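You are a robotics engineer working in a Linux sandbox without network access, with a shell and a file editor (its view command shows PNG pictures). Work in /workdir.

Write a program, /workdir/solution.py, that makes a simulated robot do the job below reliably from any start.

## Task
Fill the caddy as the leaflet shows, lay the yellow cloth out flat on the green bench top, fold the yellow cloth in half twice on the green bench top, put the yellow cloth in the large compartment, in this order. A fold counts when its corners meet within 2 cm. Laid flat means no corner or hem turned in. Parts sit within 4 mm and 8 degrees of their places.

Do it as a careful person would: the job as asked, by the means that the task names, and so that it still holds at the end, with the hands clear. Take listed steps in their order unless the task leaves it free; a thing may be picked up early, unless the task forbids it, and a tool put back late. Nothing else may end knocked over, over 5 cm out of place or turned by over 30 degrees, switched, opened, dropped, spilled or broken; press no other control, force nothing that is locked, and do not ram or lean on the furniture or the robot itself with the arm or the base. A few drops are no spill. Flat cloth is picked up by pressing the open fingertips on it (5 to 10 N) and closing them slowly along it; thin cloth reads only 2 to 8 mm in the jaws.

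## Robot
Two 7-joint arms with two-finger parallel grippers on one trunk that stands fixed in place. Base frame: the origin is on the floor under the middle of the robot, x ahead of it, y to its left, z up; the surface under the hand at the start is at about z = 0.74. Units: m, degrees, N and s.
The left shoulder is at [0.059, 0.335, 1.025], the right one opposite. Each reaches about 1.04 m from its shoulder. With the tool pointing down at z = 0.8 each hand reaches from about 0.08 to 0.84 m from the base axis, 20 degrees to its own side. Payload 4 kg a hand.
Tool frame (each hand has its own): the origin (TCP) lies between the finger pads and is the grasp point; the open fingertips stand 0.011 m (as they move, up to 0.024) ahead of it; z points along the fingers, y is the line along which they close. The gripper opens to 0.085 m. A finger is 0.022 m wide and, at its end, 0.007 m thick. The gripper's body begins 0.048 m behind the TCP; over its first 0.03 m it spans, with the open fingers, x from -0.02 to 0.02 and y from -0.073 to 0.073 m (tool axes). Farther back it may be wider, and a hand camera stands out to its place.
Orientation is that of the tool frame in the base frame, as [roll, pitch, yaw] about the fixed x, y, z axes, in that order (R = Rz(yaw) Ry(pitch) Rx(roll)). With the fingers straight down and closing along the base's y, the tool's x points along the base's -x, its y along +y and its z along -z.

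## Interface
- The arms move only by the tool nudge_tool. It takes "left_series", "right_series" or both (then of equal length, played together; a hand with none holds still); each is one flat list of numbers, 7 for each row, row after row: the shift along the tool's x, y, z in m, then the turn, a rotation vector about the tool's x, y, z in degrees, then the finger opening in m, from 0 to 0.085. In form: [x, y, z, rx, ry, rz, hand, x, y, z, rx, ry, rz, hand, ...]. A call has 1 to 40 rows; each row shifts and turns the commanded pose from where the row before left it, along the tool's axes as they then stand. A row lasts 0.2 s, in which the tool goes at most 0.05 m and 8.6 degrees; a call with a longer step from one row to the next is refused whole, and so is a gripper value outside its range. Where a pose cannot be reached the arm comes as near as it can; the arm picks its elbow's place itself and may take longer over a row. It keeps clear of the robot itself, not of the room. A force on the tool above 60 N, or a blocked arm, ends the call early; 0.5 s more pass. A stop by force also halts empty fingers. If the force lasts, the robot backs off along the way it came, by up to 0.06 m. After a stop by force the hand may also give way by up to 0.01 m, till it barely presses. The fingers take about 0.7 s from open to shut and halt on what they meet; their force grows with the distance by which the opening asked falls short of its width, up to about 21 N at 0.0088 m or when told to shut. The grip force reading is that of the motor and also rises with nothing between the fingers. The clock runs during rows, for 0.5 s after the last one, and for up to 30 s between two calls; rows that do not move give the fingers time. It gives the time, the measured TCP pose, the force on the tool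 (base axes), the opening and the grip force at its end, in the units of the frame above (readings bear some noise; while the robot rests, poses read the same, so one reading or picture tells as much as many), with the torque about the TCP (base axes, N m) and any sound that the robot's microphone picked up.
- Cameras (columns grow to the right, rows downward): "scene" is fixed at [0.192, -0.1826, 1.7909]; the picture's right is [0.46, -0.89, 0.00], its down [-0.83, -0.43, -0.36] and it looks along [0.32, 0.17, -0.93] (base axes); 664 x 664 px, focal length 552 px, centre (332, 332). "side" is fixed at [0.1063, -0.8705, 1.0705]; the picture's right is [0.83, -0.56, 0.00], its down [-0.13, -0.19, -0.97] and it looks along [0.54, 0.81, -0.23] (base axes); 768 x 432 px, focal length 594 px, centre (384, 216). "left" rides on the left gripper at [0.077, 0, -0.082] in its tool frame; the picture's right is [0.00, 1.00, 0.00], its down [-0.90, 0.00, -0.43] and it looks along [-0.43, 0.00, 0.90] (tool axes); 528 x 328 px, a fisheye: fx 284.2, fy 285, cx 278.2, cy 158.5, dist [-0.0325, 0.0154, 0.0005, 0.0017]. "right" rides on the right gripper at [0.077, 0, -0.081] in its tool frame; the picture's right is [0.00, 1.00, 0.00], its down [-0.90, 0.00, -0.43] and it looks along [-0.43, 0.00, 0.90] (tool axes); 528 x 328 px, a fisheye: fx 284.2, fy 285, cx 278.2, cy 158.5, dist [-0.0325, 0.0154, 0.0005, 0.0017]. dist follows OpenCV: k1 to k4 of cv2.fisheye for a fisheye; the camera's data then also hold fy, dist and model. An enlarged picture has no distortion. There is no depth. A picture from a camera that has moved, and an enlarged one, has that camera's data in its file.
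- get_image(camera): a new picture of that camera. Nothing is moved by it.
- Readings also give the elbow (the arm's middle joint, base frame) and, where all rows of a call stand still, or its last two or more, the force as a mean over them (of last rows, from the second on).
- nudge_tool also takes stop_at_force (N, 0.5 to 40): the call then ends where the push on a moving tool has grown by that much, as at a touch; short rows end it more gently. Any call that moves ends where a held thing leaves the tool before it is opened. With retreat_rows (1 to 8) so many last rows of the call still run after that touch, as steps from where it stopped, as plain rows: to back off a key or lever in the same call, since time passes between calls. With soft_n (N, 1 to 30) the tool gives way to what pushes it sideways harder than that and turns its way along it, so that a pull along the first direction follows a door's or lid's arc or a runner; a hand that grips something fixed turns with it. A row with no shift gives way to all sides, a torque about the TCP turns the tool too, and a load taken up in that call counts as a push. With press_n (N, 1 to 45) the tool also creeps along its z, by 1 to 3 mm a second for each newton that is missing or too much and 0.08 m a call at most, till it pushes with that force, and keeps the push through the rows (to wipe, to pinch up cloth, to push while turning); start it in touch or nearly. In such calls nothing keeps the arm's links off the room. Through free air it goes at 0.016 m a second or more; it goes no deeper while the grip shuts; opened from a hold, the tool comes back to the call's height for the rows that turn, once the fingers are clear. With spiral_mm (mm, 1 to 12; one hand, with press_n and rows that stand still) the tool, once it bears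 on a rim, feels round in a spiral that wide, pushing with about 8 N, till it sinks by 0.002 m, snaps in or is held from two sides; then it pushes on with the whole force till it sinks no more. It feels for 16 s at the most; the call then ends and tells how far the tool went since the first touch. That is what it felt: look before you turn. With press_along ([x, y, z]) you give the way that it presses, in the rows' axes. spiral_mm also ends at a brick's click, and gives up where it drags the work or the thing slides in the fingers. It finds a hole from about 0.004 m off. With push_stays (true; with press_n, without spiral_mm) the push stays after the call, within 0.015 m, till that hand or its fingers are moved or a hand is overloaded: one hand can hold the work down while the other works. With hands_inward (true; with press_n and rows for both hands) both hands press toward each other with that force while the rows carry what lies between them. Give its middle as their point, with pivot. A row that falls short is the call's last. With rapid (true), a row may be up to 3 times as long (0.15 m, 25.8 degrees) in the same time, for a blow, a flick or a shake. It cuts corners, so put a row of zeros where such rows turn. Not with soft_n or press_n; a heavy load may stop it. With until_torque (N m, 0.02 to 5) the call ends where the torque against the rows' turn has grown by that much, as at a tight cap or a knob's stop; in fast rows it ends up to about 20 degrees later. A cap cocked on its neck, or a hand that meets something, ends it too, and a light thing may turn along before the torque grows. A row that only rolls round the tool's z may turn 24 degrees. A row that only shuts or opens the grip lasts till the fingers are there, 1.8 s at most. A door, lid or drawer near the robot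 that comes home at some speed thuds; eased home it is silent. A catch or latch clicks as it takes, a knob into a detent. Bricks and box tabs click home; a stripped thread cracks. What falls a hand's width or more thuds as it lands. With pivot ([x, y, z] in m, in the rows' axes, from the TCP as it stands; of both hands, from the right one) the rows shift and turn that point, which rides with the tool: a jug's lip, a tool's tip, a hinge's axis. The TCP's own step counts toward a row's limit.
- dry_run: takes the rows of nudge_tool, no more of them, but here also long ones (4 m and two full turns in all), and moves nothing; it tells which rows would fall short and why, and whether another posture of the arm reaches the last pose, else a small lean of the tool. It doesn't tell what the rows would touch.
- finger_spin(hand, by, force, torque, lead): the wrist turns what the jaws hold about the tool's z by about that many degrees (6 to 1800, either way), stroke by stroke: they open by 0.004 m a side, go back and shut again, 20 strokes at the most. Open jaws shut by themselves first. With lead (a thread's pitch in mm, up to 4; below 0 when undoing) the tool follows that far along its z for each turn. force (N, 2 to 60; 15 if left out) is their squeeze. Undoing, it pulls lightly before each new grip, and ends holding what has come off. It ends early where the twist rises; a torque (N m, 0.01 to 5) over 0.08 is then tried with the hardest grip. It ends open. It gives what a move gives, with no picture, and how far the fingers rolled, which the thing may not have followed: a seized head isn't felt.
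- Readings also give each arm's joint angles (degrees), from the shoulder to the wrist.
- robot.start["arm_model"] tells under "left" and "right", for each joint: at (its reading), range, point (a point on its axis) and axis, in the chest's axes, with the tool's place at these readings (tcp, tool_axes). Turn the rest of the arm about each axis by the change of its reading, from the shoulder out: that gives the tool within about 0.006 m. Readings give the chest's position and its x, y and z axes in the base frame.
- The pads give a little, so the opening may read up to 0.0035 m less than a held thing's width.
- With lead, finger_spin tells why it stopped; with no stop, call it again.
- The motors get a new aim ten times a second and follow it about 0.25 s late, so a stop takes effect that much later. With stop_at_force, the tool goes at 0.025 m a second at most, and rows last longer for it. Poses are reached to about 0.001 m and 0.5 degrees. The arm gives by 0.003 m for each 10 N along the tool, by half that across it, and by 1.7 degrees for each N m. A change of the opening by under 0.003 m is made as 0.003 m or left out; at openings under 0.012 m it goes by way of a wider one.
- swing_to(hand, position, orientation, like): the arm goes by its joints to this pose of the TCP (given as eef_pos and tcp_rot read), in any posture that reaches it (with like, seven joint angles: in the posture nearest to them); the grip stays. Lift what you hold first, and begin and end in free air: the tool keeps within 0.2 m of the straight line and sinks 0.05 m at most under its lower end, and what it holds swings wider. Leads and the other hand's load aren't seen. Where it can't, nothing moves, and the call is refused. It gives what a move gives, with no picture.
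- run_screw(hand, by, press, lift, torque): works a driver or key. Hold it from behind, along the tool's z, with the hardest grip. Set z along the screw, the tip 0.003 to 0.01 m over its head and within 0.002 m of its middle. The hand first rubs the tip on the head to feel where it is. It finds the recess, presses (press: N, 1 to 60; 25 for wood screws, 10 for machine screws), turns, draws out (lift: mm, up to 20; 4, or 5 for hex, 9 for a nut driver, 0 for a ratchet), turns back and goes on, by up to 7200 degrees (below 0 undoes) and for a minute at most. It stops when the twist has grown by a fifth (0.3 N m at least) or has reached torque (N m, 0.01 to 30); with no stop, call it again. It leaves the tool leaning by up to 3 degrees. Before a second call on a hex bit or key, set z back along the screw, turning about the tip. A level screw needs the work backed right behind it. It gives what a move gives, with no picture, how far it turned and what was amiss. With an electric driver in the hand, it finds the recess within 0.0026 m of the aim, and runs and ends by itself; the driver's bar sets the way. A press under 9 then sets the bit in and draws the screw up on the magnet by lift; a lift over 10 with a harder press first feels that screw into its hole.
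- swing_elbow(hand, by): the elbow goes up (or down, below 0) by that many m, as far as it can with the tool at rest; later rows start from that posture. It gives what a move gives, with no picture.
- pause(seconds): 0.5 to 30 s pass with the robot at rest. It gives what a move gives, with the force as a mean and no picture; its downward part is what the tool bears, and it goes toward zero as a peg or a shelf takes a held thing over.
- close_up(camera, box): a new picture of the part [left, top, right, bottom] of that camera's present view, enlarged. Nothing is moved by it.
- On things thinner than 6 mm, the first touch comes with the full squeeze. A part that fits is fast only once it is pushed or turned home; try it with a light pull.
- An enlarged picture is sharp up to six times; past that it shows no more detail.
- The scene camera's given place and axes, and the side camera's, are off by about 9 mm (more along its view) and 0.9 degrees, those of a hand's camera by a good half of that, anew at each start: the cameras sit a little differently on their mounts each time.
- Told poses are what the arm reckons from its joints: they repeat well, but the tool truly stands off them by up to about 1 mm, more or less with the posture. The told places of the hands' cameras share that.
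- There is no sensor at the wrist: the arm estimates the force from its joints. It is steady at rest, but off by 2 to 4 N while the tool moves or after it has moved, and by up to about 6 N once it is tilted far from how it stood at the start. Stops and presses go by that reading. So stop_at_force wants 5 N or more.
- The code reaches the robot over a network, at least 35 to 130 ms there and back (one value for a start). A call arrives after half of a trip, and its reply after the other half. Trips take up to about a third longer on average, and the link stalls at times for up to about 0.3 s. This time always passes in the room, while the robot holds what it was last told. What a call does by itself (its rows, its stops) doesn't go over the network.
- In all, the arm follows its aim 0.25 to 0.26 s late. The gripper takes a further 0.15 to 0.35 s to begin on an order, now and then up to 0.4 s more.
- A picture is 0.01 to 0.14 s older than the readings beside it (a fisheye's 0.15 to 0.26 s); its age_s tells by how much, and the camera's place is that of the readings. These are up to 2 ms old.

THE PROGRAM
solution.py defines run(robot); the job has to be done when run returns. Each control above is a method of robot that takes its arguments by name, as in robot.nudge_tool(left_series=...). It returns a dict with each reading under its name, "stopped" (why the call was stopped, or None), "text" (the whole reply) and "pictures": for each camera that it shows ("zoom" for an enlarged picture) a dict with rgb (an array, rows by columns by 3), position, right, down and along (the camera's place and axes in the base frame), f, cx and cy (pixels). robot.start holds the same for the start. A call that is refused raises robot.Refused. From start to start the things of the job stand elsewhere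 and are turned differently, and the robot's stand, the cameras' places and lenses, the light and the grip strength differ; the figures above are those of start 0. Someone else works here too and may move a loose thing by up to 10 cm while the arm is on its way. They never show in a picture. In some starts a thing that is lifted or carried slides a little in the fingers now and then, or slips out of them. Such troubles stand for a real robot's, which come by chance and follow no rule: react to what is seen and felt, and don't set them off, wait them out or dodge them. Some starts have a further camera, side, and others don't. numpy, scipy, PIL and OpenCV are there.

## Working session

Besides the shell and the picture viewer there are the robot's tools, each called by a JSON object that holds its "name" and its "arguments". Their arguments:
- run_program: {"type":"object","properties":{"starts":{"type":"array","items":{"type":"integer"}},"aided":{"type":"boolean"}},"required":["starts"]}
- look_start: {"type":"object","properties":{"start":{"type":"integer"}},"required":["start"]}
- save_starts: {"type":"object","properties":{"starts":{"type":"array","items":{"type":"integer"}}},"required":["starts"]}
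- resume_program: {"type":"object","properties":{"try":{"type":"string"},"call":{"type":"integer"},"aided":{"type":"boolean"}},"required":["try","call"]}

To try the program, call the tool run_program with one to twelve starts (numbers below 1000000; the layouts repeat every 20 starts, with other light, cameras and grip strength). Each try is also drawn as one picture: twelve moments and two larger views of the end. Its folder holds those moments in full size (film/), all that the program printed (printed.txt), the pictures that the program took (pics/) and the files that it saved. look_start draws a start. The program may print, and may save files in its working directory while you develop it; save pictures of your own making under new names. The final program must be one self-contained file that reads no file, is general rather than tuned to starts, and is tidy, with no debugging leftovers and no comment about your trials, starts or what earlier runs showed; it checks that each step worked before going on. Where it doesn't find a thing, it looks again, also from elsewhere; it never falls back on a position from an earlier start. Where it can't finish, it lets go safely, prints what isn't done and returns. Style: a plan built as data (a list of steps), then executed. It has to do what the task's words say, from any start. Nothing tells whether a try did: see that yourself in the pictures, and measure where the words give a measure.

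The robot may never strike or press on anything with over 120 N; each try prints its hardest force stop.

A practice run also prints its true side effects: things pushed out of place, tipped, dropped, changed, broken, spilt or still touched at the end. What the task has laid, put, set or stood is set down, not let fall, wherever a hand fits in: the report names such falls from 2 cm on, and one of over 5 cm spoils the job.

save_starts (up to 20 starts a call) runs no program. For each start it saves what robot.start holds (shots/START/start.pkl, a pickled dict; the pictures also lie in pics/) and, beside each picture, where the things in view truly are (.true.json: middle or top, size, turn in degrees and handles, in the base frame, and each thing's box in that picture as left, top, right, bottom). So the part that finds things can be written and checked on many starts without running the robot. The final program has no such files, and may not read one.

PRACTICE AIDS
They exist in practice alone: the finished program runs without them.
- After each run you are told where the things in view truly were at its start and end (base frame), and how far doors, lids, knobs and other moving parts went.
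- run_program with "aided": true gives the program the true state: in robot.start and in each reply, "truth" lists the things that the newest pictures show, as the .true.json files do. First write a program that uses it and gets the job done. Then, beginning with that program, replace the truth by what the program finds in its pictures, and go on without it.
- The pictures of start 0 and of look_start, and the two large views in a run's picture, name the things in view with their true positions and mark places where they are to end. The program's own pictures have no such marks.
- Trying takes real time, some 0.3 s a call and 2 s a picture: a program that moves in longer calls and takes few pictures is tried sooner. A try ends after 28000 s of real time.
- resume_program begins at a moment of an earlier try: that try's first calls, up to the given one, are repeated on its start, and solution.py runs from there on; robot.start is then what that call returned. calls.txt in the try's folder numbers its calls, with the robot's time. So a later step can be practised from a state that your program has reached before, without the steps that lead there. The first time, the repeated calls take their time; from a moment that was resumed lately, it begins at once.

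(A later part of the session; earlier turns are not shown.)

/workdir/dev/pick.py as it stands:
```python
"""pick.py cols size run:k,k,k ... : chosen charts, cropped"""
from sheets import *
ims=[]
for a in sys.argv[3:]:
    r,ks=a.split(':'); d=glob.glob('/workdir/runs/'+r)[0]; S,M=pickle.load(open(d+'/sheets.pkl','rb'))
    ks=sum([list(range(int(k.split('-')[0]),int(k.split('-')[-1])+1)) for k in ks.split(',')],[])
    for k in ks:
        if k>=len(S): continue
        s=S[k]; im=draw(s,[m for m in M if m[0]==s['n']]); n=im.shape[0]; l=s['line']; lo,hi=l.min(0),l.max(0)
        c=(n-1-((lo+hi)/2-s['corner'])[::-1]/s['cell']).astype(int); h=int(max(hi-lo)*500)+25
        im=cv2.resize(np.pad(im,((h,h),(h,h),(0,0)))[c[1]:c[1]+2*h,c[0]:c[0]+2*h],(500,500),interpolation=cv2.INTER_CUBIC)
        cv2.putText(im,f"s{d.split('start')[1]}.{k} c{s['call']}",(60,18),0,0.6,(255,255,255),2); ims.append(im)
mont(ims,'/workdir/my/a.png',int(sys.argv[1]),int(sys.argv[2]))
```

{"name": "run_program", "arguments": {"starts": [41,42,44,45,46,47,49,52,53,54], "aided": true}}

```text
start 41: the program ran to its end; ended at 2237 s after 783 calls; force stops 1, the hardest at 60 N; side effects: polish cloth is still touched; picture: runs/080_start41/film.png
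truly, at the start (base frame, m): wooden caddy middle [0.545, -0.225, 0.755], turned -17.0 degrees; divider middle [0.344, 0.277, 0.758], turned -97.0 degrees; cream shoe brush middle [0.54, 0.05, 0.759], turned 87.0 degrees; black shoe brush middle [0.375, 0.109, 0.759], turned 164.0 degrees; round dauber middle [0.487, 0.207, 0.758], turned 11.0 degrees; red wax tin middle [0.355, 0.504, 0.752], turned -139.0 degrees; yellow cloth middle [0.608, 0.293, 0.762], its own corners [[0.59, 0.291, 0.741], [0.63, 0.202, 0.742], [0.544, 0.363, 0.753], [0.584, 0.399, 0.742]], 18% lying open; green bench top top [0.63, 0.0, 0.74], turned -90.0 degrees; large compartment top [0.562, -0.168, 0.746], turned -17.0 degrees
truly, at the end (base frame, m): wooden caddy middle [0.545, -0.232, 0.755], turned -17.0 degrees; divider middle [0.531, -0.281, 0.764], turned 163.0 degrees; cream shoe brush middle [0.492, -0.308, 0.765], turned -17.0 degrees; black shoe brush middle [0.476, -0.356, 0.765], turned 163.0 degrees; round dauber middle [0.585, -0.338, 0.764], turned -2.0 degrees; red wax tin middle [0.571, -0.385, 0.758], turned 113.0 degrees; yellow cloth middle [0.337, -0.594, 0.851], its own corners [[0.396, -0.564, 0.781], [0.277, -0.545, 0.697], [0.361, -0.683, 0.772], [0.333, -0.632, 0.978]], 16% lying open; green bench top top [0.63, 0.0, 0.74], turned -90.0 degrees; large compartment top [0.562, -0.175, 0.746], turned -17.0 degrees
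dauber: it is not where it was
cloth: the fingers did not get hold of it
cloth: the fingers did not get hold of it
put the cloth in the large compartment: it is not where it was
put the cloth in the large compartment: the fingers did not get hold of it
put the cloth in the large compartment: the fingers did not get hold of it
put the cloth in the large compartment: the fingers did not get hold of it
put the cloth in the large compartment: it does not lie as it should
cloth: the fingers did not get hold of it
cloth: the fingers did not get hold of it
cloth: a move was refused (row 1 steps farther than a row can; nothing moved)
cloth: the right arm was stopped on its way: stopped in row 6 (left hand): the force on the tool passed its limit at 60 N (the readings are from after the stop); the commanded pose is now the measured one
cloth: it is not where it was
cloth: it is not where it was
cloth: it is not where it was
cloth: it is not where it was
cloth: it is not where it was
cloth: it is not where it was
cloth: it is not where it was
cloth: it is not where it was
cloth: it is not where it was
cloth: it is not where it was
cloth: it is not where it was
cloth: it is not where it was
cloth: it is not where it was
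Stopped: the cloth does not come to lie flat. Not done: lay the cloth out flat; fold the cloth in half; fold the cloth in half again; put the cloth in the large compartment; take the hands clear

start 42: the program ran to its end; ended at 1077 s after 399 calls; force stops 0; side effects: none; picture: runs/080_start42/film.png
truly, at the start (base frame, m): wooden caddy middle [0.426, -0.245, 0.755], turned 64.0 degrees; divider middle [0.369, 0.212, 0.758], turned -70.0 degrees; cream shoe brush middle [0.225, 0.081, 0.759], turned -91.0 degrees; black shoe brush middle [0.323, 0.056, 0.759], turned -178.0 degrees; round dauber middle [0.47, 0.406, 0.758], turned -27.0 degrees; red wax tin middle [0.275, 0.501, 0.752], turned 153.0 degrees; yellow cloth middle [0.497, 0.269, 0.757], its own corners [[0.524, 0.267, 0.741], [0.511, 0.145, 0.746], [0.447, 0.297, 0.753], [0.546, 0.389, 0.741]], 22% lying open; green bench top top [0.53, 0.0, 0.74], turned -90.0 degrees; large compartment top [0.373, -0.219, 0.746], turned 64.0 degrees; shoe care set leaflet middle [0.753, -0.013, 0.873], turned -91.0 degrees
truly, at the end (base frame, m): wooden caddy middle [0.428, -0.245, 0.755], turned 64.0 degrees; divider middle [0.476, -0.268, 0.764], turned -116.0 degrees; cream shoe brush middle [0.495, -0.312, 0.765], turned -116.0 degrees; black shoe brush middle [0.542, -0.334, 0.765], turned 64.0 degrees; round dauber middle [0.538, -0.224, 0.764], turned -26.0 degrees; red wax tin middle [0.585, -0.247, 0.758], turned 63.0 degrees; yellow cloth middle [0.385, -0.211, 0.75], its own corners [[0.425, -0.297, 0.747], [0.417, -0.298, 0.753], [0.414, -0.308, 0.752], [0.422, -0.3, 0.748]], 27% lying open; green bench top top [0.53, 0.0, 0.74], turned -90.0 degrees;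 large compartment top [0.375, -0.219, 0.746], turned 64.0 degrees
red tin: it is not where it was
cloth: it slipped out of the fingers
fold the cloth in half again: it does not lie as it should

start 44: the program ran to its end; ended at 1267 s after 475 calls; force stops 0; side effects: none; picture: runs/080_start44/film.png
truly, at the start (base frame, m): wooden caddy middle [0.527, -0.278, 0.755], turned -108.0 degrees; divider middle [0.335, 0.296, 0.758], turned -75.0 degrees; cream shoe brush middle [0.571, 0.109, 0.759], turned -140.0 degrees; black shoe brush middle [0.465, -0.034, 0.759], turned -154.0 degrees; round dauber middle [0.42, 0.352, 0.758], turned 33.0 degrees; red wax tin middle [0.488, 0.202, 0.752], turned 8.0 degrees; yellow cloth middle [0.638, 0.288, 0.759], its own corners [[0.618, 0.305, 0.741], [0.627, 0.179, 0.743], [0.754, 0.353, 0.749], [0.637, 0.409, 0.742]], 24% lying open; green bench top top [0.63, 0.0, 0.74], turned -90.0 degrees; large compartment top [0.583, -0.297, 0.746], turned -108.0 degrees
truly, at the end (base frame, m): wooden caddy middle [0.528, -0.277, 0.755], turned -108.0 degrees; divider middle [0.479, -0.259, 0.764], turned -109.0 degrees; cream shoe brush middle [0.454, -0.22, 0.765], turned -108.0 degrees; black shoe brush middle [0.404, -0.204, 0.765], turned -108.0 degrees; round dauber middle [0.422, -0.313, 0.764], turned 15.0 degrees; red wax tin middle [0.375, -0.297, 0.758], turned -11.0 degrees; yellow cloth middle [0.516, 0.103, 0.751], its own corners [[0.465, 0.181, 0.741], [0.465, 0.17, 0.759], [0.44, 0.146, 0.746], [0.472, 0.169, 0.748]], 24% lying open; green bench top top [0.63, 0.0, 0.74], turned -90.0 degrees; large compartment top [0.584, -0.295, 0.746], turned -108.0 degrees
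divider: it did not go home
divider: it did not go home
fold the cloth in half again: it does not lie as it should
cloth: the fingers did not get hold of it
fold the cloth in half again: it does not lie as it should
Stopped: the cloth came out wrong time and again. Not done: fold the cloth in half again; put the cloth in the large compartment; take the hands clear

start 45: the program ran to its end; ended at 1268 s after 469 calls; force stops 0; side effects: none; picture: runs/080_start45/film.png
truly, at the start (base frame, m): wooden caddy middle [0.418, -0.523, 0.755], turned -146.0 degrees; divider middle [0.271, 0.152, 0.758], turned -96.0 degrees; cream shoe brush middle [0.409, -0.051, 0.759], turned 18.0 degrees; black shoe brush middle [0.399, 0.128, 0.759], turned 69.0 degrees; round dauber middle [0.237, -0.037, 0.758], turned 106.0 degrees; red wax tin middle [0.269, 0.315, 0.752], turned 5.0 degrees; yellow cloth middle [0.506, 0.152, 0.761], its own corners [[0.505, 0.169, 0.741], [0.49, 0.051, 0.743], [0.631, 0.133, 0.741], [0.509, 0.293, 0.742]], 28% lying open; green bench top top [0.53, -0.15, 0.74], turned -90.0 degrees; large compartment top [0.451, -0.571, 0.746], turned -146.0 degrees; shoe care set leaflet middle [0.748, -0.258, 0.873], turned -91.0 degrees
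truly, at the end (base frame, m): wooden caddy middle [0.419, -0.52, 0.755], turned -146.0 degrees; divider middle [0.39, -0.477, 0.764], turned -145.0 degrees; cream shoe brush middle [0.394, -0.43, 0.765], turned 35.0 degrees; black shoe brush middle [0.364, -0.388, 0.765], turned -145.0 degrees; round dauber middle [0.313, -0.486, 0.764], turned -11.0 degrees; red wax tin middle [0.285, -0.444, 0.758], turned -56.0 degrees; yellow cloth middle [0.49, 0.109, 0.749], its own corners [[0.44, 0.193, 0.746], [0.45, 0.178, 0.763], [0.428, 0.179, 0.744], [0.466, 0.187, 0.741]], 26% lying open; green bench top top [0.53, -0.15, 0.74], turned -90.0 degrees; large compartment top [0.452, -0.569, 0.746], turned -146.0 degrees; shoe care set leaflet middle [0.748, -0.258, 0.873], turned -91.0 degrees
cream brush: it is not where it was
cloth: a move was refused (row 1 steps farther than a row can; nothing moved)
cloth: the right arm was stopped on its way: stopped in row 10 (right hand): the held thing left the tool; the commanded pose is now the measured one
cloth: the right hand did not get there
cloth: the right arm was stopped on its way: stopped in row 18 (left hand): the arm was blocked (arm near the other arm); the commanded pose is now the measured one
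cloth: the right hand did not get there
cloth: a move was refused (row 1 steps farther than a row can; nothing moved)
cloth: the fingers did not get hold of it
cloth: the fingers did not get hold of it
put the cloth in the large compartment: the fingers did not get hold of it
put the cloth in the large compartment: the fingers did not get hold of it
put the cloth in the large compartment: the fingers did not get hold of it
put the cloth in the large compartment: the fingers did not get hold of it
put the cloth in the large compartment: the fingers did not get hold of it
put the cloth in the large compartment: the fingers did not get hold of it
Stopped: it went amiss time and again. Not done: put the cloth in the large compartment; take the hands clear

start 46: the program ran to its end; ended at 932 s after 382 calls; force stops 0; side effects: none; picture: runs/080_start46/film.png
truly, at the start (base frame, m): wooden caddy middle [0.641, -0.393, 0.755], turned -4.0 degrees; divider middle [0.452, 0.17, 0.758], turned -109.0 degrees; cream shoe brush middle [0.583, 0.347, 0.759], turned -99.0 degrees; black shoe brush middle [0.701, -0.064, 0.759], turned -90.0 degrees; round dauber middle [0.623, 0.014, 0.758], turned 81.0 degrees; red wax tin middle [0.419, 0.379, 0.752], turned 139.0 degrees; yellow cloth middle [0.674, 0.166, 0.763], its own corners [[0.662, 0.178, 0.741], [0.679, 0.072, 0.742], [0.612, 0.201, 0.741], [0.651, 0.269, 0.742]], 19% lying open; green bench top top [0.68, -0.1, 0.74], turned -90.0 degrees; large compartment top [0.646, -0.334, 0.746], turned -4.0 degrees
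truly, at the end (base frame, m): wooden caddy middle [0.641, -0.395, 0.755], turned -4.0 degrees; divider middle [0.638, -0.447, 0.764], turned 176.0 degrees; cream shoe brush middle [0.606, -0.48, 0.765], turned 176.0 degrees; black shoe brush middle [0.601, -0.533, 0.765], turned 176.0 degrees; round dauber middle [0.702, -0.487, 0.764], turned 52.0 degrees; red wax tin middle [0.7, -0.541, 0.758], turned 33.0 degrees; yellow cloth middle [0.595, 0.139, 0.744], its own corners [[0.684, 0.15, 0.742], [0.69, 0.161, 0.742], [0.692, 0.16, 0.746], [0.685, 0.162, 0.752]], 26% lying open; green bench top top [0.68, -0.1, 0.74], turned -90.0 degrees; large compartment top [0.646, -0.336, 0.746], turned -4.0 degrees; shoe care set leaflet middle [0.885, -0.139, 0.873], turned -89.0 degrees
put the cloth in the large compartment: the fingers did not get hold of it
put the cloth in the large compartment: the fingers did not get hold of it
put the cloth in the large compartment: the fingers did not get hold of it
put the cloth in the large compartment: the fingers did not get hold of it
put the cloth in the large compartment: the fingers did not get hold of it
put the cloth in the large compartment: the fingers did not get hold of it
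Stopped: it went amiss time and again. Not done: put the cloth in the large compartment; take the hands clear

start 47: the program ran to its end; ended at 573 s after 232 calls; force stops 0; side effects: none; picture: runs/080_start47/film.png
truly, at the start (base frame, m): wooden caddy middle [0.634, -0.155, 0.755], turned 9.0 degrees; divider middle [0.409, 0.334, 0.758], turned -89.0 degrees; cream shoe brush middle [0.526, 0.324, 0.759], turned -16.0 degrees; black shoe brush middle [0.636, 0.492, 0.759], turned 177.0 degrees; round dauber middle [0.547, 0.156, 0.758], turned -104.0 degrees; red wax tin middle [0.359, 0.349, 0.752], turned 160.0 degrees; yellow cloth middle [0.661, 0.291, 0.762], its own corners [[0.645, 0.314, 0.741], [0.663, 0.199, 0.742], [0.606, 0.305, 0.756], [0.615, 0.393, 0.741]], 19% lying open; green bench top top [0.68, 0.05, 0.74], turned -90.0 degrees; large compartment top [0.625, -0.097, 0.746], turned 9.0 degrees; shoe care set leaflet middle [0.913, -0.028, 0.873], turned -89.0 degrees
truly, at the end (base frame, m): wooden caddy middle [0.634, -0.155, 0.755], turned 9.0 degrees; divider middle [0.581, -0.089, 0.764], turned -22.0 degrees; cream shoe brush middle [0.526, 0.324, 0.759], turned -16.0 degrees; black shoe brush middle [0.636, 0.492, 0.759], turned 177.0 degrees; round dauber middle [0.547, 0.156, 0.758], turned -104.0 degrees; red wax tin middle [0.359, 0.349, 0.752], turned 160.0 degrees; yellow cloth middle [0.661, 0.291, 0.762], its own corners [[0.645, 0.314, 0.741], [0.663, 0.199, 0.742], [0.606, 0.305, 0.756], [0.615, 0.393, 0.741]], 19% lying open; green bench top top [0.68, 0.05, 0.74], turned -90.0 degrees; large compartment top [0.625, -0.097, 0.746], turned 9.0 degrees
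divider: it slipped out of the fingers
divider: it is not where it was
divider: it is not where it was
divider: it is not where it was
divider: it is not where it was
divider: it is not where it was
divider: it is not where it was
divider: it is not where it was
divider: it is not where it was
divider: it is not where it was
Stopped: the divider does not get into its place. Not done: put the divider in its place; put the cream brush in its place; put the black brush in its place; put the dauber in its place; put the red tin in its place; lay the cloth out flat; fold the cloth in half; fold the cloth in half again; put the cloth in the large compartment; take the hands clear

start 49: the program ran to its end; ended at 939 s after 367 calls; force stops 0; side effects: polish cloth is still touched; picture: runs/080_start49/film.png
truly, at the start (base frame, m): wooden caddy middle [0.527, -0.234, 0.755], turned 147.0 degrees; divider middle [0.389, 0.277, 0.758], turned -109.0 degrees; cream shoe brush middle [0.551, 0.116, 0.759], turned 174.0 degrees; black shoe brush middle [0.48, 0.384, 0.759], turned -89.0 degrees; round dauber middle [0.349, 0.03, 0.758], turned 6.0 degrees; red wax tin middle [0.516, 0.484, 0.752], turned 22.0 degrees; yellow cloth middle [0.638, 0.288, 0.759], its own corners [[0.618, 0.305, 0.741], [0.627, 0.179, 0.743], [0.753, 0.353, 0.749], [0.637, 0.41, 0.742]], 24% lying open; green bench top top [0.63, 0.0, 0.74], turned -90.0 degrees; large compartment top [0.495, -0.284, 0.746], turned 147.0 degrees; shoe care set leaflet middle [0.86, 0.053, 0.873], turned -92.0 degrees
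truly, at the end (base frame, m): wooden caddy middle [0.524, -0.243, 0.755], turned 147.0 degrees; divider middle [0.552, -0.199, 0.764], turned 147.0 degrees; cream shoe brush middle [0.598, -0.184, 0.765], turned 147.0 degrees; black shoe brush middle [0.625, -0.143, 0.765], turned 147.0 degrees; round dauber middle [0.517, -0.131, 0.764], turned -23.0 degrees; red wax tin middle [0.543, -0.089, 0.758], turned -49.0 degrees; yellow cloth middle [0.436, 0.189, 0.814], its own corners [[0.491, 0.053, 0.92], [0.489, 0.248, 0.742], [0.453, 0.321, 0.741], [0.331, 0.223, 0.904]], 40% lying open; green bench top top [0.63, 0.0, 0.74], turned -90.0 degrees; large compartment top [0.492, -0.292, 0.746], turned 147.0 degrees; shoe care set leaflet middle [0.86, 0.053, 0.873], turned -92.0 degrees
cloth: a move was refused (row 1 steps farther than a row can; nothing moved)
cloth: a move was refused (it found no way there; nothing moved)
cloth: a move was refused (it found no way there; nothing moved)
cloth: a move was refused (it found no way there; nothing moved)
cloth: a move was refused (it found no way there; nothing moved)
cloth: a move was refused (it found no way there; nothing moved)
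cloth: a move was refused (it found no way there; nothing moved)
cloth: a move was refused (it found no way there; nothing moved)
cloth: a move was refused (it found no way there; nothing moved)
cloth: a move was refused (it found no way there; nothing moved)
cloth: a move was refused (it found no way there; nothing moved)
cloth: a move was refused (it found no way there; nothing moved)
cloth: a move was refused (it found no way there; nothing moved)
cloth: a move was refused (it found no way there; nothing moved)
cloth: a move was refused (it found no way there; nothing moved)
cloth: a move was refused (it found no way there; nothing moved)
cloth: a move was refused (it found no way there; nothing moved)
Stopped: the cloth does not come to lie flat. Not done: lay the cloth out flat; fold the cloth in half; fold the cloth in half again; put the cloth in the large compartment; take the hands clear

start 52: the program ran to its end; ended at 324 s after 184 calls; force stops 0; side effects: none; picture: runs/080_start52/film.png
truly, at the start (base frame, m): wooden caddy middle [0.668, -0.27, 0.755], turned 169.0 degrees; divider middle [0.517, 0.287, 0.758], turned -96.0 degrees; cream shoe brush middle [0.58, 0.045, 0.759], turned -135.0 degrees; black shoe brush middle [0.55, 0.532, 0.759], turned -50.0 degrees; round dauber middle [0.637, 0.413, 0.758], turned -78.0 degrees; red wax tin middle [0.641, 0.341, 0.752], turned -168.0 degrees; yellow cloth middle [0.738, 0.338, 0.759], its own corners [[0.718, 0.355, 0.741], [0.727, 0.229, 0.743], [0.853, 0.403, 0.749], [0.737, 0.46, 0.742]], 24% lying open; green bench top top [0.73, 0.05, 0.74], turned -90.0 degrees; large compartment top [0.657, -0.328, 0.746], turned 169.0 degrees
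truly, at the end (base frame, m): wooden caddy middle [0.669, -0.269, 0.755], turned 169.0 degrees; divider middle [0.68, -0.218, 0.764], turned -11.0 degrees; cream shoe brush middle [0.716, -0.188, 0.765], turned 169.0 degrees; black shoe brush middle [0.519, 0.108, 0.757], turned -136.0 degrees; round dauber middle [0.637, 0.413, 0.758], turned -78.0 degrees; red wax tin middle [0.641, 0.341, 0.752], turned -168.0 degrees; yellow cloth middle [0.738, 0.338, 0.759], its own corners [[0.718, 0.355, 0.741], [0.727, 0.229, 0.743], [0.853, 0.403, 0.749], [0.737, 0.46, 0.742]], 24% lying open; green bench top top [0.73, 0.05, 0.74], turned -90.0 degrees; large compartment top [0.658, -0.327, 0.746], turned 169.0 degrees; shoe care set leaflet middle [0.946, 0.138, 0.873], turned -95.0 degrees
cream brush: it slipped out of the fingers
black brush: it is not where it was
black brush: it slipped out of the fingers
black brush: it is not where it was
black brush: it is not where it was
black brush: it is not where it was
black brush: it is not where it was
black brush: the fingers did not get hold of it
black brush: it is not where it was
black brush: the fingers did not get hold of it
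Stopped: the black brush does not get into its place. Not done: put the black brush in its place; put the dauber in its place; put the red tin in its place; lay the cloth out flat; fold the cloth in half; fold the cloth in half again; put the cloth in the large compartment; take the hands clear

start 53: the program ran to its end; ended at 1599 s after 549 calls; force stops 0; side effects: polish cloth is still touched; picture: runs/080_start53/film.png
truly, at the start (base frame, m): wooden caddy middle [0.586, -0.263, 0.755], turned -7.0 degrees; divider middle [0.403, 0.233, 0.758], turned -103.0 degrees; cream shoe brush middle [0.646, -0.015, 0.759], turned 159.0 degrees; black shoe brush middle [0.37, -0.148, 0.759], turned 100.0 degrees; round dauber middle [0.492, -0.018, 0.758], turned 41.0 degrees; red wax tin middle [0.551, 0.368, 0.752], turned 169.0 degrees; yellow cloth middle [0.638, 0.238, 0.759], its own corners [[0.618, 0.255, 0.741], [0.627, 0.129, 0.743], [0.753, 0.303, 0.749], [0.637, 0.36, 0.742]], 24% lying open; green bench top top [0.63, -0.05, 0.74], turned -90.0 degrees; large compartment top [0.593, -0.205, 0.746], turned -7.0 degrees
truly, at the end (base frame, m): wooden caddy middle [0.586, -0.264, 0.755], turned -7.0 degrees; divider middle [0.58, -0.315, 0.764], turned 173.0 degrees; cream shoe brush middle [0.546, -0.349, 0.765], turned 173.0 degrees; black shoe brush middle [0.539, -0.4, 0.765], turned -7.0 degrees; round dauber middle [0.642, -0.36, 0.764], turned -1.0 degrees; red wax tin middle [0.636, -0.409, 0.758], turned 110.0 degrees; yellow cloth middle [0.468, 0.139, 0.751], its own corners [[0.331, 0.018, 0.743], [0.317, 0.269, 0.799], [0.595, 0.294, 0.741], [0.612, 0.007, 0.753]], 92% lying open; green bench top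 top [0.63, -0.05, 0.74], turned -90.0 degrees; large compartment top [0.593, -0.205, 0.746], turned -7.0 degrees; shoe care set leaflet middle [0.845, -0.011, 0.873], turned -92.0 degrees
cloth: the fingers did not get hold of it
cloth: the fingers did not get hold of it
Stopped: the cloth does not come to lie flat. Not done: lay the cloth out flat; fold the cloth in half; fold the cloth in half again; put the cloth in the large compartment; take the hands clear

start 54: the program ran to its end; ended at 1568 s after 548 calls; force stops 0; side effects: none; picture: runs/080_start54/film.png
truly, at the start (base frame, m): wooden caddy middle [0.56, -0.269, 0.755], turned -118.0 degrees; divider middle [0.44, 0.359, 0.758], turned -98.0 degrees; cream shoe brush middle [0.553, 0.068, 0.759], turned 125.0 degrees; black shoe brush middle [0.518, 0.298, 0.759], turned -97.0 degrees; round dauber middle [0.484, 0.185, 0.758], turned 17.0 degrees; red wax tin middle [0.378, 0.358, 0.752], turned -162.0 degrees; yellow cloth middle [0.746, 0.346, 0.76], its own corners [[0.718, 0.352, 0.741], [0.755, 0.258, 0.742], [0.758, 0.422, 0.744], [0.704, 0.443, 0.742]], 26% lying open; green bench top top [0.68, 0.0, 0.74], turned -90.0 degrees; large compartment top [0.612, -0.297, 0.746], turned -118.0 degrees
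truly, at the end (base frame, m): wooden caddy middle [0.56, -0.269, 0.755], turned -118.0 degrees; divider middle [0.514, -0.244, 0.764], turned -118.0 degrees; cream shoe brush middle [0.495, -0.201, 0.765], turned 62.0 degrees; black shoe brush middle [0.451, -0.177, 0.765], turned -118.0 degrees; round dauber middle [0.45, -0.286, 0.764], turned -16.0 degrees; red wax tin middle [0.406, -0.263, 0.758], turned 177.0 degrees; yellow cloth middle [0.57, 0.191, 0.746], its own corners [[0.492, 0.254, 0.748], [0.529, 0.267, 0.748], [0.522, 0.274, 0.747], [0.506, 0.264, 0.745]], 27% lying open; green bench top top [0.68, 0.0, 0.74], turned -90.0 degrees; large compartment top [0.612, -0.297, 0.746], turned -118.0 degrees; shoe care set leaflet middle [0.904, 0.065, 0.873], turned -91.0 degrees
cream brush: it slipped out of the fingers
cloth: the right hand did not get there
fold the cloth in half again: it is not where it was
fold the cloth in half again: it does not lie as it should
put the cloth in the large compartment: the fingers did not get hold of it
put the cloth in the large compartment: the fingers did not get hold of it
put the cloth in the large compartment: the fingers did not get hold of it
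put the cloth in the large compartment: the fingers did not get hold of it
put the cloth in the large compartment: the fingers did not get hold of it
put the cloth in the large compartment: it does not lie as it should
Stopped: the cloth came out wrong time and again. Not done: put the cloth in the large compartment; take the hands clear
```

```bash
cd /workdir/dev; python3 summ.py '080*' 60
```

```text
== 080_start41 2237s 
  LAY@160/305s [0: 0.17] toss w0.0 <MISHAP the fingers did not get hold of it> [1: 0.16] toss w1.9 [2: 0.39] pair w1.9/1.9 [3: 0.82] pair-hem w2.4/2.9 [4: 0.66] pair w7.2/2.4 [5: 0.94 lack42 min217/318 h15] pair-hem w2.4/1.9 [6: 0.97 lack37 min239/326 h14] wipe [7: 0.98 lack33 min239/331 h12] pair-hem <! 261 nudge_tool stopped in row 4 (left hand): the held thin> w2.4/0.0 <MISHAP the fingers did not get hold of it> [8: 0.94 lack37 min236/318 h17] wipe [9: 0.97 lack33 min239/329 h11] wipe [10: 0.98 lack33 min239/330 h11] pair w1.9/1.9 [11: 0.98 lack35 min231/324 h18] wipe [12: 1.0 lack11 min270/385 h24] wipe [13: 1.0 lack10 min274/391 h24] pair-hem w1.9/1.9 [14: 0.9] pair-hem w2.4/1.9 [15: 0.89] pair w1.7/1.9 [16: 0.89] wipe [17: 0.93 lack33 min228/354 h21] toss w2.4 [18: 0.41] toss w1.9 [19: 0.53] toss w1.9 [20: 0.4] pair w2.9/1.7 [21: 0.86] pair w1.7/2.4 [22: 1.0 lack10 min276/376 h15] wipe [23: 1.01 lack9 min285/400 h17] wipe [24: 1.0 lack4 min286/401 h16] 
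  F1@460/1284s trail1.0 w3.6/10.8 [25: 305x150 gaps[14, 27] h26] 
  F2@477/1344s trail0.1 w3.1 [26: 162x154 max31 [18, 13, 24, 31, 20, 27] h31] 
  STOW@490/1386s <MISHAP put the cloth in the large compartment it is not wher> [27: 158x153 max31 [18, 13, 24, 31, 20, 27] h31] w1.9 <MISHAP put the cloth in the large compartment the fingers di> [28: 159x154 max30 [18, 12, 24, 30, 18, 27] h24] w2.4 <MISHAP put the cloth in the large compartment the fingers di> [29: 158x153 max30 [18, 12, 25, 30, 17, 27] h24] w2.4 <MISHAP put the cloth in the large compartment the fingers di> [30: 156x154 max31 [18, 12, 25, 31, 17, 28] h24] w2.9 [31: 180x155 max33 [27, 28, 23, 21, 11, 33] h29] <SPOILT it does not lie as it should> 
  LAY@551/1538s [32: 0.3] fetch w6.7 [33: 0.16] toss w0.0 <MISHAP the fingers did not get hold of it> [34: 0.16] toss w1.7 [35: 0.25] toss w7.9 [36: 0.39] pair w2.4/2.4 [37: 0.57] pair-hem w2.4/1.9 [38: 0.9] wipe <! 639 nudge_tool stopped in row 2 (left hand): the held thin> [39: 0.99 lack16 min271/390 h17] wipe [40: 1.0 lack10 min278/394 h16] wipe [41: 1.0 lack12 min278/393 h15] pair-hem w1.9/1.9 [42: 0.83] pair w2.4/2.9 [43: 0.82] pair-hem w2.4/2.4 <unreachable? left [0.4789 0.346  1.011 ] -152 [-29.  32.]> <unreachable? left [0.304  0.3569 1.0501] -92 [-41.  29.]> [44: 0.79] pair-hem w0.0/2.4 <MISHAP the fingers did not get hold of it> [45: 0.75] pair-hem same w2.9/2.4 [46: 0.75] pair w2.4/2.4 [47: 0.81] pair-hem w1.9/1.9 <unreachable? left [0.3655 0.3655 1.011 ] 68 [-43.   6.]> <unreachable? left [0.3352 0.4006 1.0501] 76 [-34.  37.]> <STOPPED None 0.078> <unreachable? left [0.3352 0.4006 1.0441] 76 [-34.  37.]> <unreachable? left [0.4086 0.3679 1.01  ] 81 [-34.  38.]> <unreachable? left [0.526  0.3136 0.8952] 95 [-31.  27.]> <unreachable? left [0.6234 0.2578 0.7711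] 111 [-4. 11.]> <unreachable? left [0.6182 0.2218 0.7711] 111 [-4. 11.]> <unreachable? left [0.6582 0.2806 0.7711] 111 [-4. 11.]> <unreachable? left [0.6508 0.2456 0.7711] 111 [-4. 11.]> <MISHAP a move was refused (row 1 steps farther than a row ca> <! 755 nudge_tool stopped in row 6 (left hand): the force on > <MISHAP the right arm was stopped on its way: stopped in row > <MISHAP it is not where it was> <MISHAP it is not where it was> <MISHAP it is not where it was> <MISHAP it is not where it was> <MISHAP it is not where it was> <MISHAP it is not where it was> <MISHAP it is not where it was> <MISHAP it is not where it was> <MISHAP it is not where it was> <MISHAP it is not where it was> <MISHAP it is not where it was> <MISHAP it is not where it was> <MISHAP it is not where it was> <TROUBLE the cloth does not come to lie flat>
== 080_start42 1077s 
  LAY@160/314s [0: 0.21] toss w8.5 <! 170 nudge_tool stopped in row 6 (left hand): the held thin> <MISHAP it slipped out of the fingers> [1: 0.25] toss w1.7 [2: 0.42] pair w1.7/1.7 [3: 0.99 lack10 min284/402 h8] wipe [4: 0.99 lack9 min283/402 h8] pair w2.0/1.7 [5: 1.0 lack18 min276/384 h20] wipe [6: 1.0 lack5 min283/404 h13] 
  F1@238/556s trail1.0 w3.1/3.1 <unreachable? left [0.4814 0.2351 0.7716] -102 [ 8. 37.]> <unreachable? left [0.5111 0.2288 0.8035] -102 [ 8. 37.]> [7: 307x139 gaps[6, 43] h14] 
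  F2@255/619s trail0.0 w3.1 [8: 159x137 max43 [41, 43, 17, 13, 7, 29] h32] <SPOILT it does not lie as it should> 
  LAY@269/663s [9: 0.23] toss w3.1 [10: 0.25] toss w2.4 [11: 0.36] pair w2.7/3.1 [12: 0.57] pair-hem w2.0/1.7 [13: 0.87] pair-hem w2.4/2.0 [14: 0.97 lack14 min270/400 h15] wipe [15: 0.98 lack6 min280/402 h15] 
  F1@351/940s trail1.0 w2.4/2.4 <STOPPED None 0.102> [16: 300x153 gaps[2, 4] h9] 
  F2@371/989s trail0.0 w3.1 [17: 160x159 max38 [27, 14, 26, 11, 38, 16] h20] 
  STOW@384/1032s w2.7 [18: 163x160 max16 [10, 10, 12, 4, 16, 7] h26] <DONE>
== 080_start44 1266s 
  LAY@191/365s [0: 0.23] toss w2.4 [1: 0.36] toss w2.4 [2: 0.54] toss w1.6 [3: 0.54] toss w1.9 [4: 0.34] toss w2.4 [5: 0.4] pair-hem w2.9/2.4 [6: 0.66] pair w2.4/1.6 [7: 0.95 lack19 min271/371 h14] wipe [8: 0.99 lack8 min288/401 h9] wipe [9: 0.98 lack9 min287/401 h9] pair w1.6/2.4 [10: 0.99 lack14 min279/389 h11] wipe [11: 0.99 lack8 min279/400 h11] pair w2.4/1.6 [12: 0.97 lack19 min275/387 h17] wipe [13: 0.99 lack11 min283/400 h9] wipe [14: 1.0 lack7 min285/404 h8] 
  F1@364/903s trail1.0 w2.9/2.4 [15: 300x151 gaps[5, 6] h11] 
  F2@381/975s trail0.0 w3.5 [16: 185x154 max57 [57, 27, 10, 29, 33, 34] h30] <SPOILT it does not lie as it should> 
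  LAY@394/1017s [17: 0.26] toss w0.0 <MISHAP the fingers did not get hold of it> [18: 0.27] toss w2.9 [19: 0.46] pair w1.9/2.4 [20: 1.0 lack12 min265/385 h13] wipe [21: 1.01 lack7 min275/400 h13] 
  F1@445/1167s trail1.0 w3.5/4.0 [22: 307x137 gaps[11, 19] h18] 
  F2@462/1227s trail0.0 w2.9 [23: 172x149 max43 [21, 37, 39, 16, 43, 13] h29] <SPOILT it does not lie as it should> <TROUBLE the cloth came out wrong time and again>
== 080_start45 1268s 
  LAY@141/280s [0: 0.28] toss w2.4 [1: 0.34] toss w3.6 [2: 0.39] toss w2.0 [3: 0.51] pair-hem w2.0/2.7 [4: 0.77] pair-hem w2.4/1.6 [5: 0.84] pair w1.6/2.4 <unreachable? right [0.4041 0.0314 1.011 ] -49 [38. 20.]> <unreachable? right [0.2099 0.1643 1.0501] -124 [50. -1.]> <STOPPED None 0.312> <unreachable? right [0.2049 0.1531 1.0501] -124 [50. -1.]> <MISHAP a move was refused (row 1 steps farther than a row ca> <! 221 nudge_tool stopped in row 10 (right hand): the held th> <MISHAP the right arm was stopped on its way: stopped in row > [6: 0.59] pair-hem <MISHAP the right hand did not get there> [7: 0.58] toss w2.4 [8: 0.42] pair <! 246 nudge_tool stopped in row 18 (left hand): the arm was > <MISHAP the right arm was stopped on its way: stopped in row > [9: 0.41] pair <MISHAP the right hand did not get there> [10: 0.42] toss w1.6 <unreachable? left [0.4773 0.0387 0.941 ] -1 [-27.   0.]> <unreachable? left [0.4799 0.2201 0.7722] -1 [-20.   0.]> <unreachable? left [0.5009 0.2257 0.7722] -1 [-20.   0.]> <unreachable? left [0.4591 0.2339 0.7722] -1 [-20.   0.]> <unreachable? left [0.4801 0.2381 0.7722] -1 [-20.   0.]> <MISHAP a move was refused (row 1 steps farther than a row ca> [11: 0.23] toss w0.0 <MISHAP the fingers did not get hold of it> [12: 0.25] toss w4.0 [13: 0.33] pair w0.0/0.0 <MISHAP the fingers did not get hold of it> [14: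 0.32] toss w1.6 [15: 0.35] pair-hem w2.7/4.0 [16: 0.58] pair-hem w2.0/2.4 [17: 0.87] pair w2.0/2.0 [18: 0.99 lack8 min275/398 h15] 
  F1@361/983s trail1.0 w2.4/10.0 [19: 300x152 gaps[6, 22] h16] 
  F2@378/1042s trail0.1 w4.0 [20: 161x154 max43 [25, 29, 43, 26, 20, 33] h33] 
  STOW@393/1096s w2.4 <MISHAP put the cloth in the large compartment the fingers di> [21: 158x153 max39 [24, 29, 39, 25, 20, 29] h32] w2.0 <MISHAP put the cloth in the large compartment the fingers di> [22: 158x152 max38 [24, 29, 38, 26, 19, 28] h32] w2.0 <MISHAP put the cloth in the large compartment the fingers di> [23: 158x152 max38 [25, 29, 38, 26, 19, 28] h32] w2.4 <MISHAP put the cloth in the large compartment the fingers di> [24: 158x153 max38 [25, 30, 38, 26, 19, 28] h32] w2.0 <MISHAP put the cloth in the large compartment the fingers di> [25: 157x152 max39 [24, 29, 39, 26, 19, 29] h31] w2.0 <MISHAP put the cloth in the large compartment the fingers di> <TROUBLE it went amiss time and again>
== 080_start46 932s 
  LAY@173/328s [0: 0.18] toss w2.3 [1: 0.37] pair w2.3/2.0 [2: 0.35] toss w2.3 [3: 0.43] pair-hem w3.1/3.9 [4: 0.67] pair-hem w2.3/2.0 [5: 0.63] pair-hem w2.3/1.6 <unreachable? right [0.2739 0.0974 1.0486] -115 [58.  5.]> [6: 0.91 lack32 min246/354 h30] wipe [7: 0.97 lack16 min278/389 h16] wipe <! 274 nudge_tool stopped in row 2 (right hand): the held thi> [8: 0.99 lack7 min287/403 h11] 
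  F1@279/676s trail-1.0 w2.3/2.3 <STOPPED None 0.098> [9: 302x149 gaps[9, 15] h13] 
  F2@295/725s trail0.0 w3.5 [10: 154x150 max16 [13, 5, 10, 16, 14, 11] h24] 
  STOW@308/764s w2.0 <MISHAP put the cloth in the large compartment the fingers di> [11: 151x151 max16 [12, 5, 9, 16, 13, 11] h25] w1.6 <MISHAP put the cloth in the large compartment the fingers di> [12: 152x151 max16 [13, 5, 9, 16, 13, 11] h25] w2.0 <MISHAP put the cloth in the large compartment the fingers di> [13: 152x151 max16 [12, 5, 9, 16, 13, 11] h25] w1.6 <MISHAP put the cloth in the large compartment the fingers di> [14: 152x151 max16 [13, 5, 9, 16, 14, 11] h25] w2.0 <MISHAP put the cloth in the large compartment the fingers di> [15: 150x150 max16 [13, 5, 9, 16, 13, 11] h25] w1.6 <MISHAP put the cloth in the large compartment the fingers di> <TROUBLE it went amiss time and again>
== 080_start47 573s <! 31 nudge_tool stopped in row 26 (right hand): the held thi> <LOST 0.0> <TROUBLE the divider does not get into its place>
== 080_start49 939s 
  LAY@138/258s [0: 0.23] toss w2.2 [1: 0.4] pair w1.9/2.2 [2: 0.75] pair w2.2/1.9 [3: 0.77] pair w2.2/2.2 [4: 0.87] pair w2.2/3.0 [5: 0.77] pair w3.3/1.5 [6: 0.87] wipe [7: 0.88] pair w3.7/1.9 [8: 0.77] pair w3.3/2.2 [9: 0.88] wipe [10: 0.91 lack28 min232/370 h15] pair w3.0/3.0 [11: 0.8] pair w1.9/3.0 [12: 0.9] pair-hem w1.9/3.0 [13: 0.69] pair-hem w1.9/2.2 <unreachable? right [0.4265 0.0442 1.011 ] 133 [37. 22.]> <unreachable? right [0.232  0.0586 1.0501] 80 [46. 20.]> <STOPPED None 0.286> <unreachable? right [0.232  0.0586 1.0441] 80 [46. 20.]> <unreachable? right [0.3124 0.0587 1.01  ] 75 [46. 21.]> <unreachable? right [0.4418 0.0605 0.8952] 61 [39. 12.]> <unreachable? right [0.5535 0.0718 0.7711] 45 [8. 8.]> <unreachable? right [0.5634 0.0368 0.7711] 45 [8. 8.]>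 <unreachable? right [0.576  0.1068 0.7711] 45 [8. 8.]> <unreachable? right [0.5835 0.0718 0.7711] 45 [8. 8.]> <MISHAP a move was refused (row 1 steps farther than a row ca> <MISHAP a move was refused (it found no way there; nothing mo> <unreachable? right [0.4882 0.0495 0.9293] 175 [23. 13.]> <MISHAP a move was refused (it found no way there; nothing mo> <unreachable? right [0.4882 0.0495 0.9293] 175 [23. 13.]> <MISHAP a move was refused (it found no way there; nothing mo> <unreachable? right [0.4882 0.0495 0.9294] 175 [23. 13.]> <MISHAP a move was refused (it found no way there; nothing mo> <unreachable? right [0.4882 0.0495 0.9293] 175 [23. 13.]> <MISHAP a move was refused (it found no way there; nothing mo> <unreachable? right [0.4882 0.0495 0.9293] 175 [23. 13.]> <MISHAP a move was refused (it found no way there; nothing mo> <unreachable? right [0.4882 0.0495 0.9293] 175 [23. 13.]> <MISHAP a move was refused (it found no way there; nothing mo> <unreachable? right [0.4882 0.0495 0.9293] 175 [23. 13.]> <MISHAP a move was refused (it found no way there; nothing mo> <MISHAP a move was refused (it found no way there; nothing mo> <unreachable? right [0.4882 0.0495 0.9293] 175 [23. 13.]> <MISHAP a move was refused (it found no way there; nothing mo> <unreachable? right [0.4882 0.0495 0.9293] 175 [23. 13.]> <MISHAP a move was refused (it found no way there; nothing mo> <unreachable? right [0.4882 0.0495 0.9293] 175 [23. 13.]> <MISHAP a move was refused (it found no way there; nothing mo> <unreachable? right [0.4882 0.0495 0.9293] 175 [23. 13.]> <MISHAP a move was refused (it found no way there; nothing mo> <unreachable? right [0.4882 0.0495 0.9293] 175 [23. 13.]> <MISHAP a move was refused (it found no way there; nothing mo> <unreachable? right [0.4882 0.0495 0.9293] 175 [23.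 13.]> <MISHAP a move was refused (it found no way there; nothing mo> <unreachable? right [0.4882 0.0495 0.9293] 175 [23. 13.]> <MISHAP a move was refused (it found no way there; nothing mo> <TROUBLE the cloth does not come to lie flat>
== 080_start52 324s <! 54 nudge_tool stopped in row 8 (right hand): the held thin> <LOST 0.0> <! 127 nudge_tool stopped in row 7 (right hand): the held thi> <LOST 0.0> <TROUBLE the black brush does not get into its place>
== 080_start53 1599s 
  LAY@154/286s [0: 0.23] toss w1.5 [1: 0.52] pair-hem w4.9/2.3 [2: 0.73] pair w1.5/2.7 <unreachable? right [0.5804 0.0047 0.7721] -136 [16.  1.]> <unreachable? right [0.593  0.0747 0.7721] -136 [16.  1.]> <unreachable? right [0.6005 0.0397 0.7721] -136 [16.  1.]> [3: 0.76] pair w8.4/0.0 <MISHAP the fingers did not get hold of it> [4: 0.73] toss w1.9 [5: 0.48] pair-hem w6.5/4.9 [6: 0.41] pair w0.0/2.3 <MISHAP the fingers did not get hold of it> [7: 0.41] toss w1.9 [8: 0.41] toss w1.5 [9: 0.28] toss w8.0 [10: 0.36] toss w2.3 [11: 0.48] pair w2.7/2.3 [12: 0.65] pair-hem w2.7/1.9 [13: 0.84] pair-hem same w1.9/1.9 [14: 0.92 lack39 min213/310 h20] wipe <! 355 nudge_tool stopped in row 2 (left hand): the held thin> [15: 0.87] pair-hem w1.9/1.9 <unreachable? left [0.3494 0.3878 1.0501] 76 [-34.  37.]> [16: 0.95 lack25 min247/347 h24] wipe [17: 0.96 lack13 min268/387 h23] wipe [18: 0.97 lack13 min269/386 h23] pair-hem w1.5/2.3 [19: 0.87] pair w1.5/1.9 <unreachable? right [0.4865 0.0062 0.8952] -73 [ 36. -20.]> [20: 0.87] pair-hem w2.3/2.7 [21: 0.67] pair-hem w2.7/2.3 [22: 0.71] toss w1.9 [23: 0.56] toss w8.4 [24: 0.46] pair-hem w2.3/2.3 [25: 0.84] toss w1.5 [26: 0.38] toss w2.3 [27: 0.41] pair-hem w3.0/2.3 [28: 0.64] pair-hem w1.5/1.9 [29: 0.95 lack22 min253/375 h19] wipe <TROUBLE the cloth does not come to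 lie flat>
== 080_start54 1568s <! 54 nudge_tool stopped in row 7 (left hand): the held thing> <LOST 0.0> 
  LAY@158/299s [0: 0.24] toss w2.5 [1: 0.61] pair-hem w2.5/3.1 [2: 0.65] pair w1.9/1.5 [3: 0.99 lack23 min260/366 h20] wipe [4: 0.99 lack9 min282/406 h14] wipe <MISHAP the right hand did not get there> [5: 1.0 lack9 min282/406 h14] pair-hem w1.5/2.5 [6: 0.85] pair w1.9/1.5 [7: 0.98 lack18 min258/383 h28] wipe [8: 0.97 lack17 min267/383 h27] pair-hem w1.9/1.9 [9: 0.89] wipe <! 278 nudge_tool stopped in row 2 (right hand): the held thi> [10: 0.99 lack7 min282/399 h14] 
  F1@284/734s trail1.0 w3.1/2.8 [11: 304x149 gaps[13, 16] h39] 
  F2@302/796s trail-0.0 <MISHAP fold the cloth in half again it is not where it was> [12: 301x138 max298 [16, 286, 13, 295, 298, 284] h39] <SPOILT it does not lie as it should> 
  LAY@307/811s [13: 0.42] pair-hem w1.5/3.1 [14: 0.51] pair-hem same w3.1/1.9 [15: 0.81] pair-hem w1.9/1.9 [16: 0.9] wipe <STOPPED None 0.01> [17: 0.96 lack25 min258/367 h15] wipe <! 366 nudge_tool stopped in row 2 (left hand): the held thin> <! 367 nudge_tool stopped in row 1 (left hand): the held thin> <STOPPED stopped in row 1 (left hand): the held thing left th> [18: 0.7] pair w1.9/2.5 [19: 0.97 lack16 min264/385 h16] wipe [20: 0.99 lack8 min277/399 h12] wipe [21: 0.99 lack8 min284/406 h12] pair w2.5/1.9 [22: 0.98 lack11 min275/390 h17] wipe [23: 0.96 lack15 min272/385 h18] pair w1.9/1.9 [24: 0.98 lack16 min260/382 h18] wipe [25: 0.99 lack7 min279/399 h14] 
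  F1@453/1301s trail1.0 w2.5/2.8 [26: 301x153 gaps[6, 19] h19] 
  F2@470/1363s trail-0.0 w3.7 [27: 165x155 max40 [40, 10, 20, 17, 37, 24] h36] 
  STOW@483/1413s w1.9 <MISHAP put the cloth in the large compartment the fingers di> [28: 165x152 max39 [39, 11, 19, 17, 36, 23] h35] w1.9 <MISHAP put the cloth in the large compartment the fingers di> [29: 166x153 max39 [39, 10, 20, 17, 37, 23] h34] w1.9 <MISHAP put the cloth in the large compartment the fingers di> [30: 166x152 max40 [40, 11, 20, 18, 37, 24] h33] w1.9 <MISHAP put the cloth in the large compartment the fingers di> [31: 166x152 max39 [39, 10, 20, 18, 37, 23] h33] w1.9 <MISHAP put the cloth in the large compartment the fingers di> [32: 167x153 max39 [39, 10, 19, 17, 36, 23] h32] <SPOILT it does not lie as it should> <TROUBLE the cloth came out wrong time and again>
```

```bash
cd /workdir/dev
grep -h -A4 "fold 2" ../runs/066*/log.txt | grep lifted | cut -c1-60 | tr '\n' ' '; echo; grep -h -A4 "fold 2" ../runs/080*/log.txt | grep lifted | cut -c1-60| tr '\n' ' '; python3 summ.py '066_start4[2457]' 30 | grep -v "^==" | sed 's/ w[0-9./]*//g' | grep LAY | cut -c1-700
python3 pick.py 6 300 '080_start41:25,26' '080_start42:7,8,16,17' '080_start44:15,16,22,23' '080_start45:19,20' '080_start46:9,10' '080_start54:11,12,26,27'
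```

```text
[717]   lifted [0.0041] [0.0041] [0.0041] [1226]   lifted [0.0037] [0.0037] [0.0037] [804]   lifted [0.0045] [0.0045] [0.0045] [586]   lifted [0.0048] [0.0048] [0.0048] [511]   lifted [0.0051] [0.0051] [0.0051] [704]   lifted [0.0032] [0.0032] [0.0032] 
[1367]   lifted [0.0031] [0.0031] [0.0031] [644]   lifted [0.0031] [0.0031] [0.0031] [1012]   lifted [0.0109] [0.0031] [0.0031] [999]   lifted [0.0045] [0.0035] [0.0035] [1248]   lifted [0.0029] [0.0029] [0.0029] [1074]   lifted [0.0044] [0.004] [0.004] [746]   lifted [0.0062] [0.0035] [0.0035] [1390]   lifted [0.0068] [0.0047] [0.0037]   LAY@158/298s [0: 0.21] toss [1: 0.38] pair [2: 0.36] toss [3: 0.43] pair-hem <unreachable? left [0.5161 0.39> <unreachable? left [0.3891 0.43> <unreachable? left [0.3943 0.47> <unreachable? left [0.3543 0.41> <unreachable? left [0.3617 0.45> [4: 0.23] toss [5: 0.52] pair [6: 0.5] pair [7: 0.98 lack14 min278/391 h12]ipe [8: 0.99 lack11 min281/402 h11]ipe [9: 0.99 lack11 min282/404 h9] pair <! 287 nudge_tool stopped in ro> <MISHAP it slipped out of the f> [10: 0.46] toss [11: 0.3] toss [12: 0.47] toss [13: 0.35] pair-hem [14: 0.56] pair-hem <! 357 nudge_tool stopped in ro> <MISHAP it slipped out of the f> [15: 0.44] pair same [16: 0.74] pair-hem [17: 0.98 lack24 min263/377 h24]ipe <! 401 nud
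  LAY@459/1290s [23: 0.29] <TROUBLE no hand can take the c>
  LAY@136/234s [0: 0.23] toss [1: 0.38] pair [2: 0.51] pair [3: 0.97 lack20 min243/362 h16]ipe [4: 0.96 lack16 min259/378 h15]ipe [5: 0.99 lack16 min276/380 h15]ipe [6: 0.99 lack14 min277/384 h16]ipe [7: 1.0 lack13 min278/386 h16] pair-hem <! 226 nudge_tool stopped in ro> <MISHAP it slipped out of the f> [8: 0.36] pair [9: 0.89]ipe [10: 0.91 lack40 min226/354 h20] pair [11: 0.96 lack44 min221/345 h23] pair-hem [12: 0.99 lack7 min283/404 h9] 
  LAY@319/821s [15: 0.26] toss [16: 0.29] toss [17: 0.3] toss [18: 0.38] pair-hem [19: 0.56] toss [20: 0.36] toss [21: 0.34] toss [22: 0.61] pair-hem [23: 0.9] pair [24: 0.95 lack30 min253/345 h19]ipe [25: 0.98 lack24 min258/366 h14]ipe [26: 0.98 lack23 min260/364 h13] pair [27: 0.98 lack27 min259/348 h16]ipe [28: 1.0 lack12 min279/387 h21]ipe [29: 1.0 lack14 min278/390 h22]ipe [30: 1.0 lack14 min278/390 h22] pair-hem [31: 0.9]ipe [32: 0.9] pair [33: 0.85] pair [34: 0.99 lack13 min279/403 h16]ipe <TROUBLE the cloth does not com>
  LAY@135/261s [0: 0.28] toss [1: 0.54] pair-hem <MISHAP the fingers did not get> [2: 0.51] pair [3: 0.98 lack13 min275/398 h17]ipe <! 184 nudge_tool stopped in ro> [4: 0.97 lack14 min269/402 h22] pair [5: 0.99 lack9 min274/398 h17]ipe <unreachable? right [0.5671 0.2> <STOPPED None 0.046> [6: 1.01 lack4 min280/406 h12] 
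  LAY@258/644s [10: 0.3] <TROUBLE no hand can take the c>
  LAY@202/376s [0: 0.18] toss [1: 0.26] toss [2: 0.79] pair same [3: 0.98 lack17 min269/393 h24]ipe <! 255 nudge_tool stopped in ro> [4: 0.99 lack8 min286/405 h10]ipe [5: 0.98 lack7 min284/410 h6] pair [6: 0.99 lack23 min273/386 h18]ipe <! 287 nudge_tool stopped in ro> [7: 1.01 lack3 min291/412 h13] 
  LAY@361/822s [13: 0.36] <TROUBLE no hand can take the c>
```

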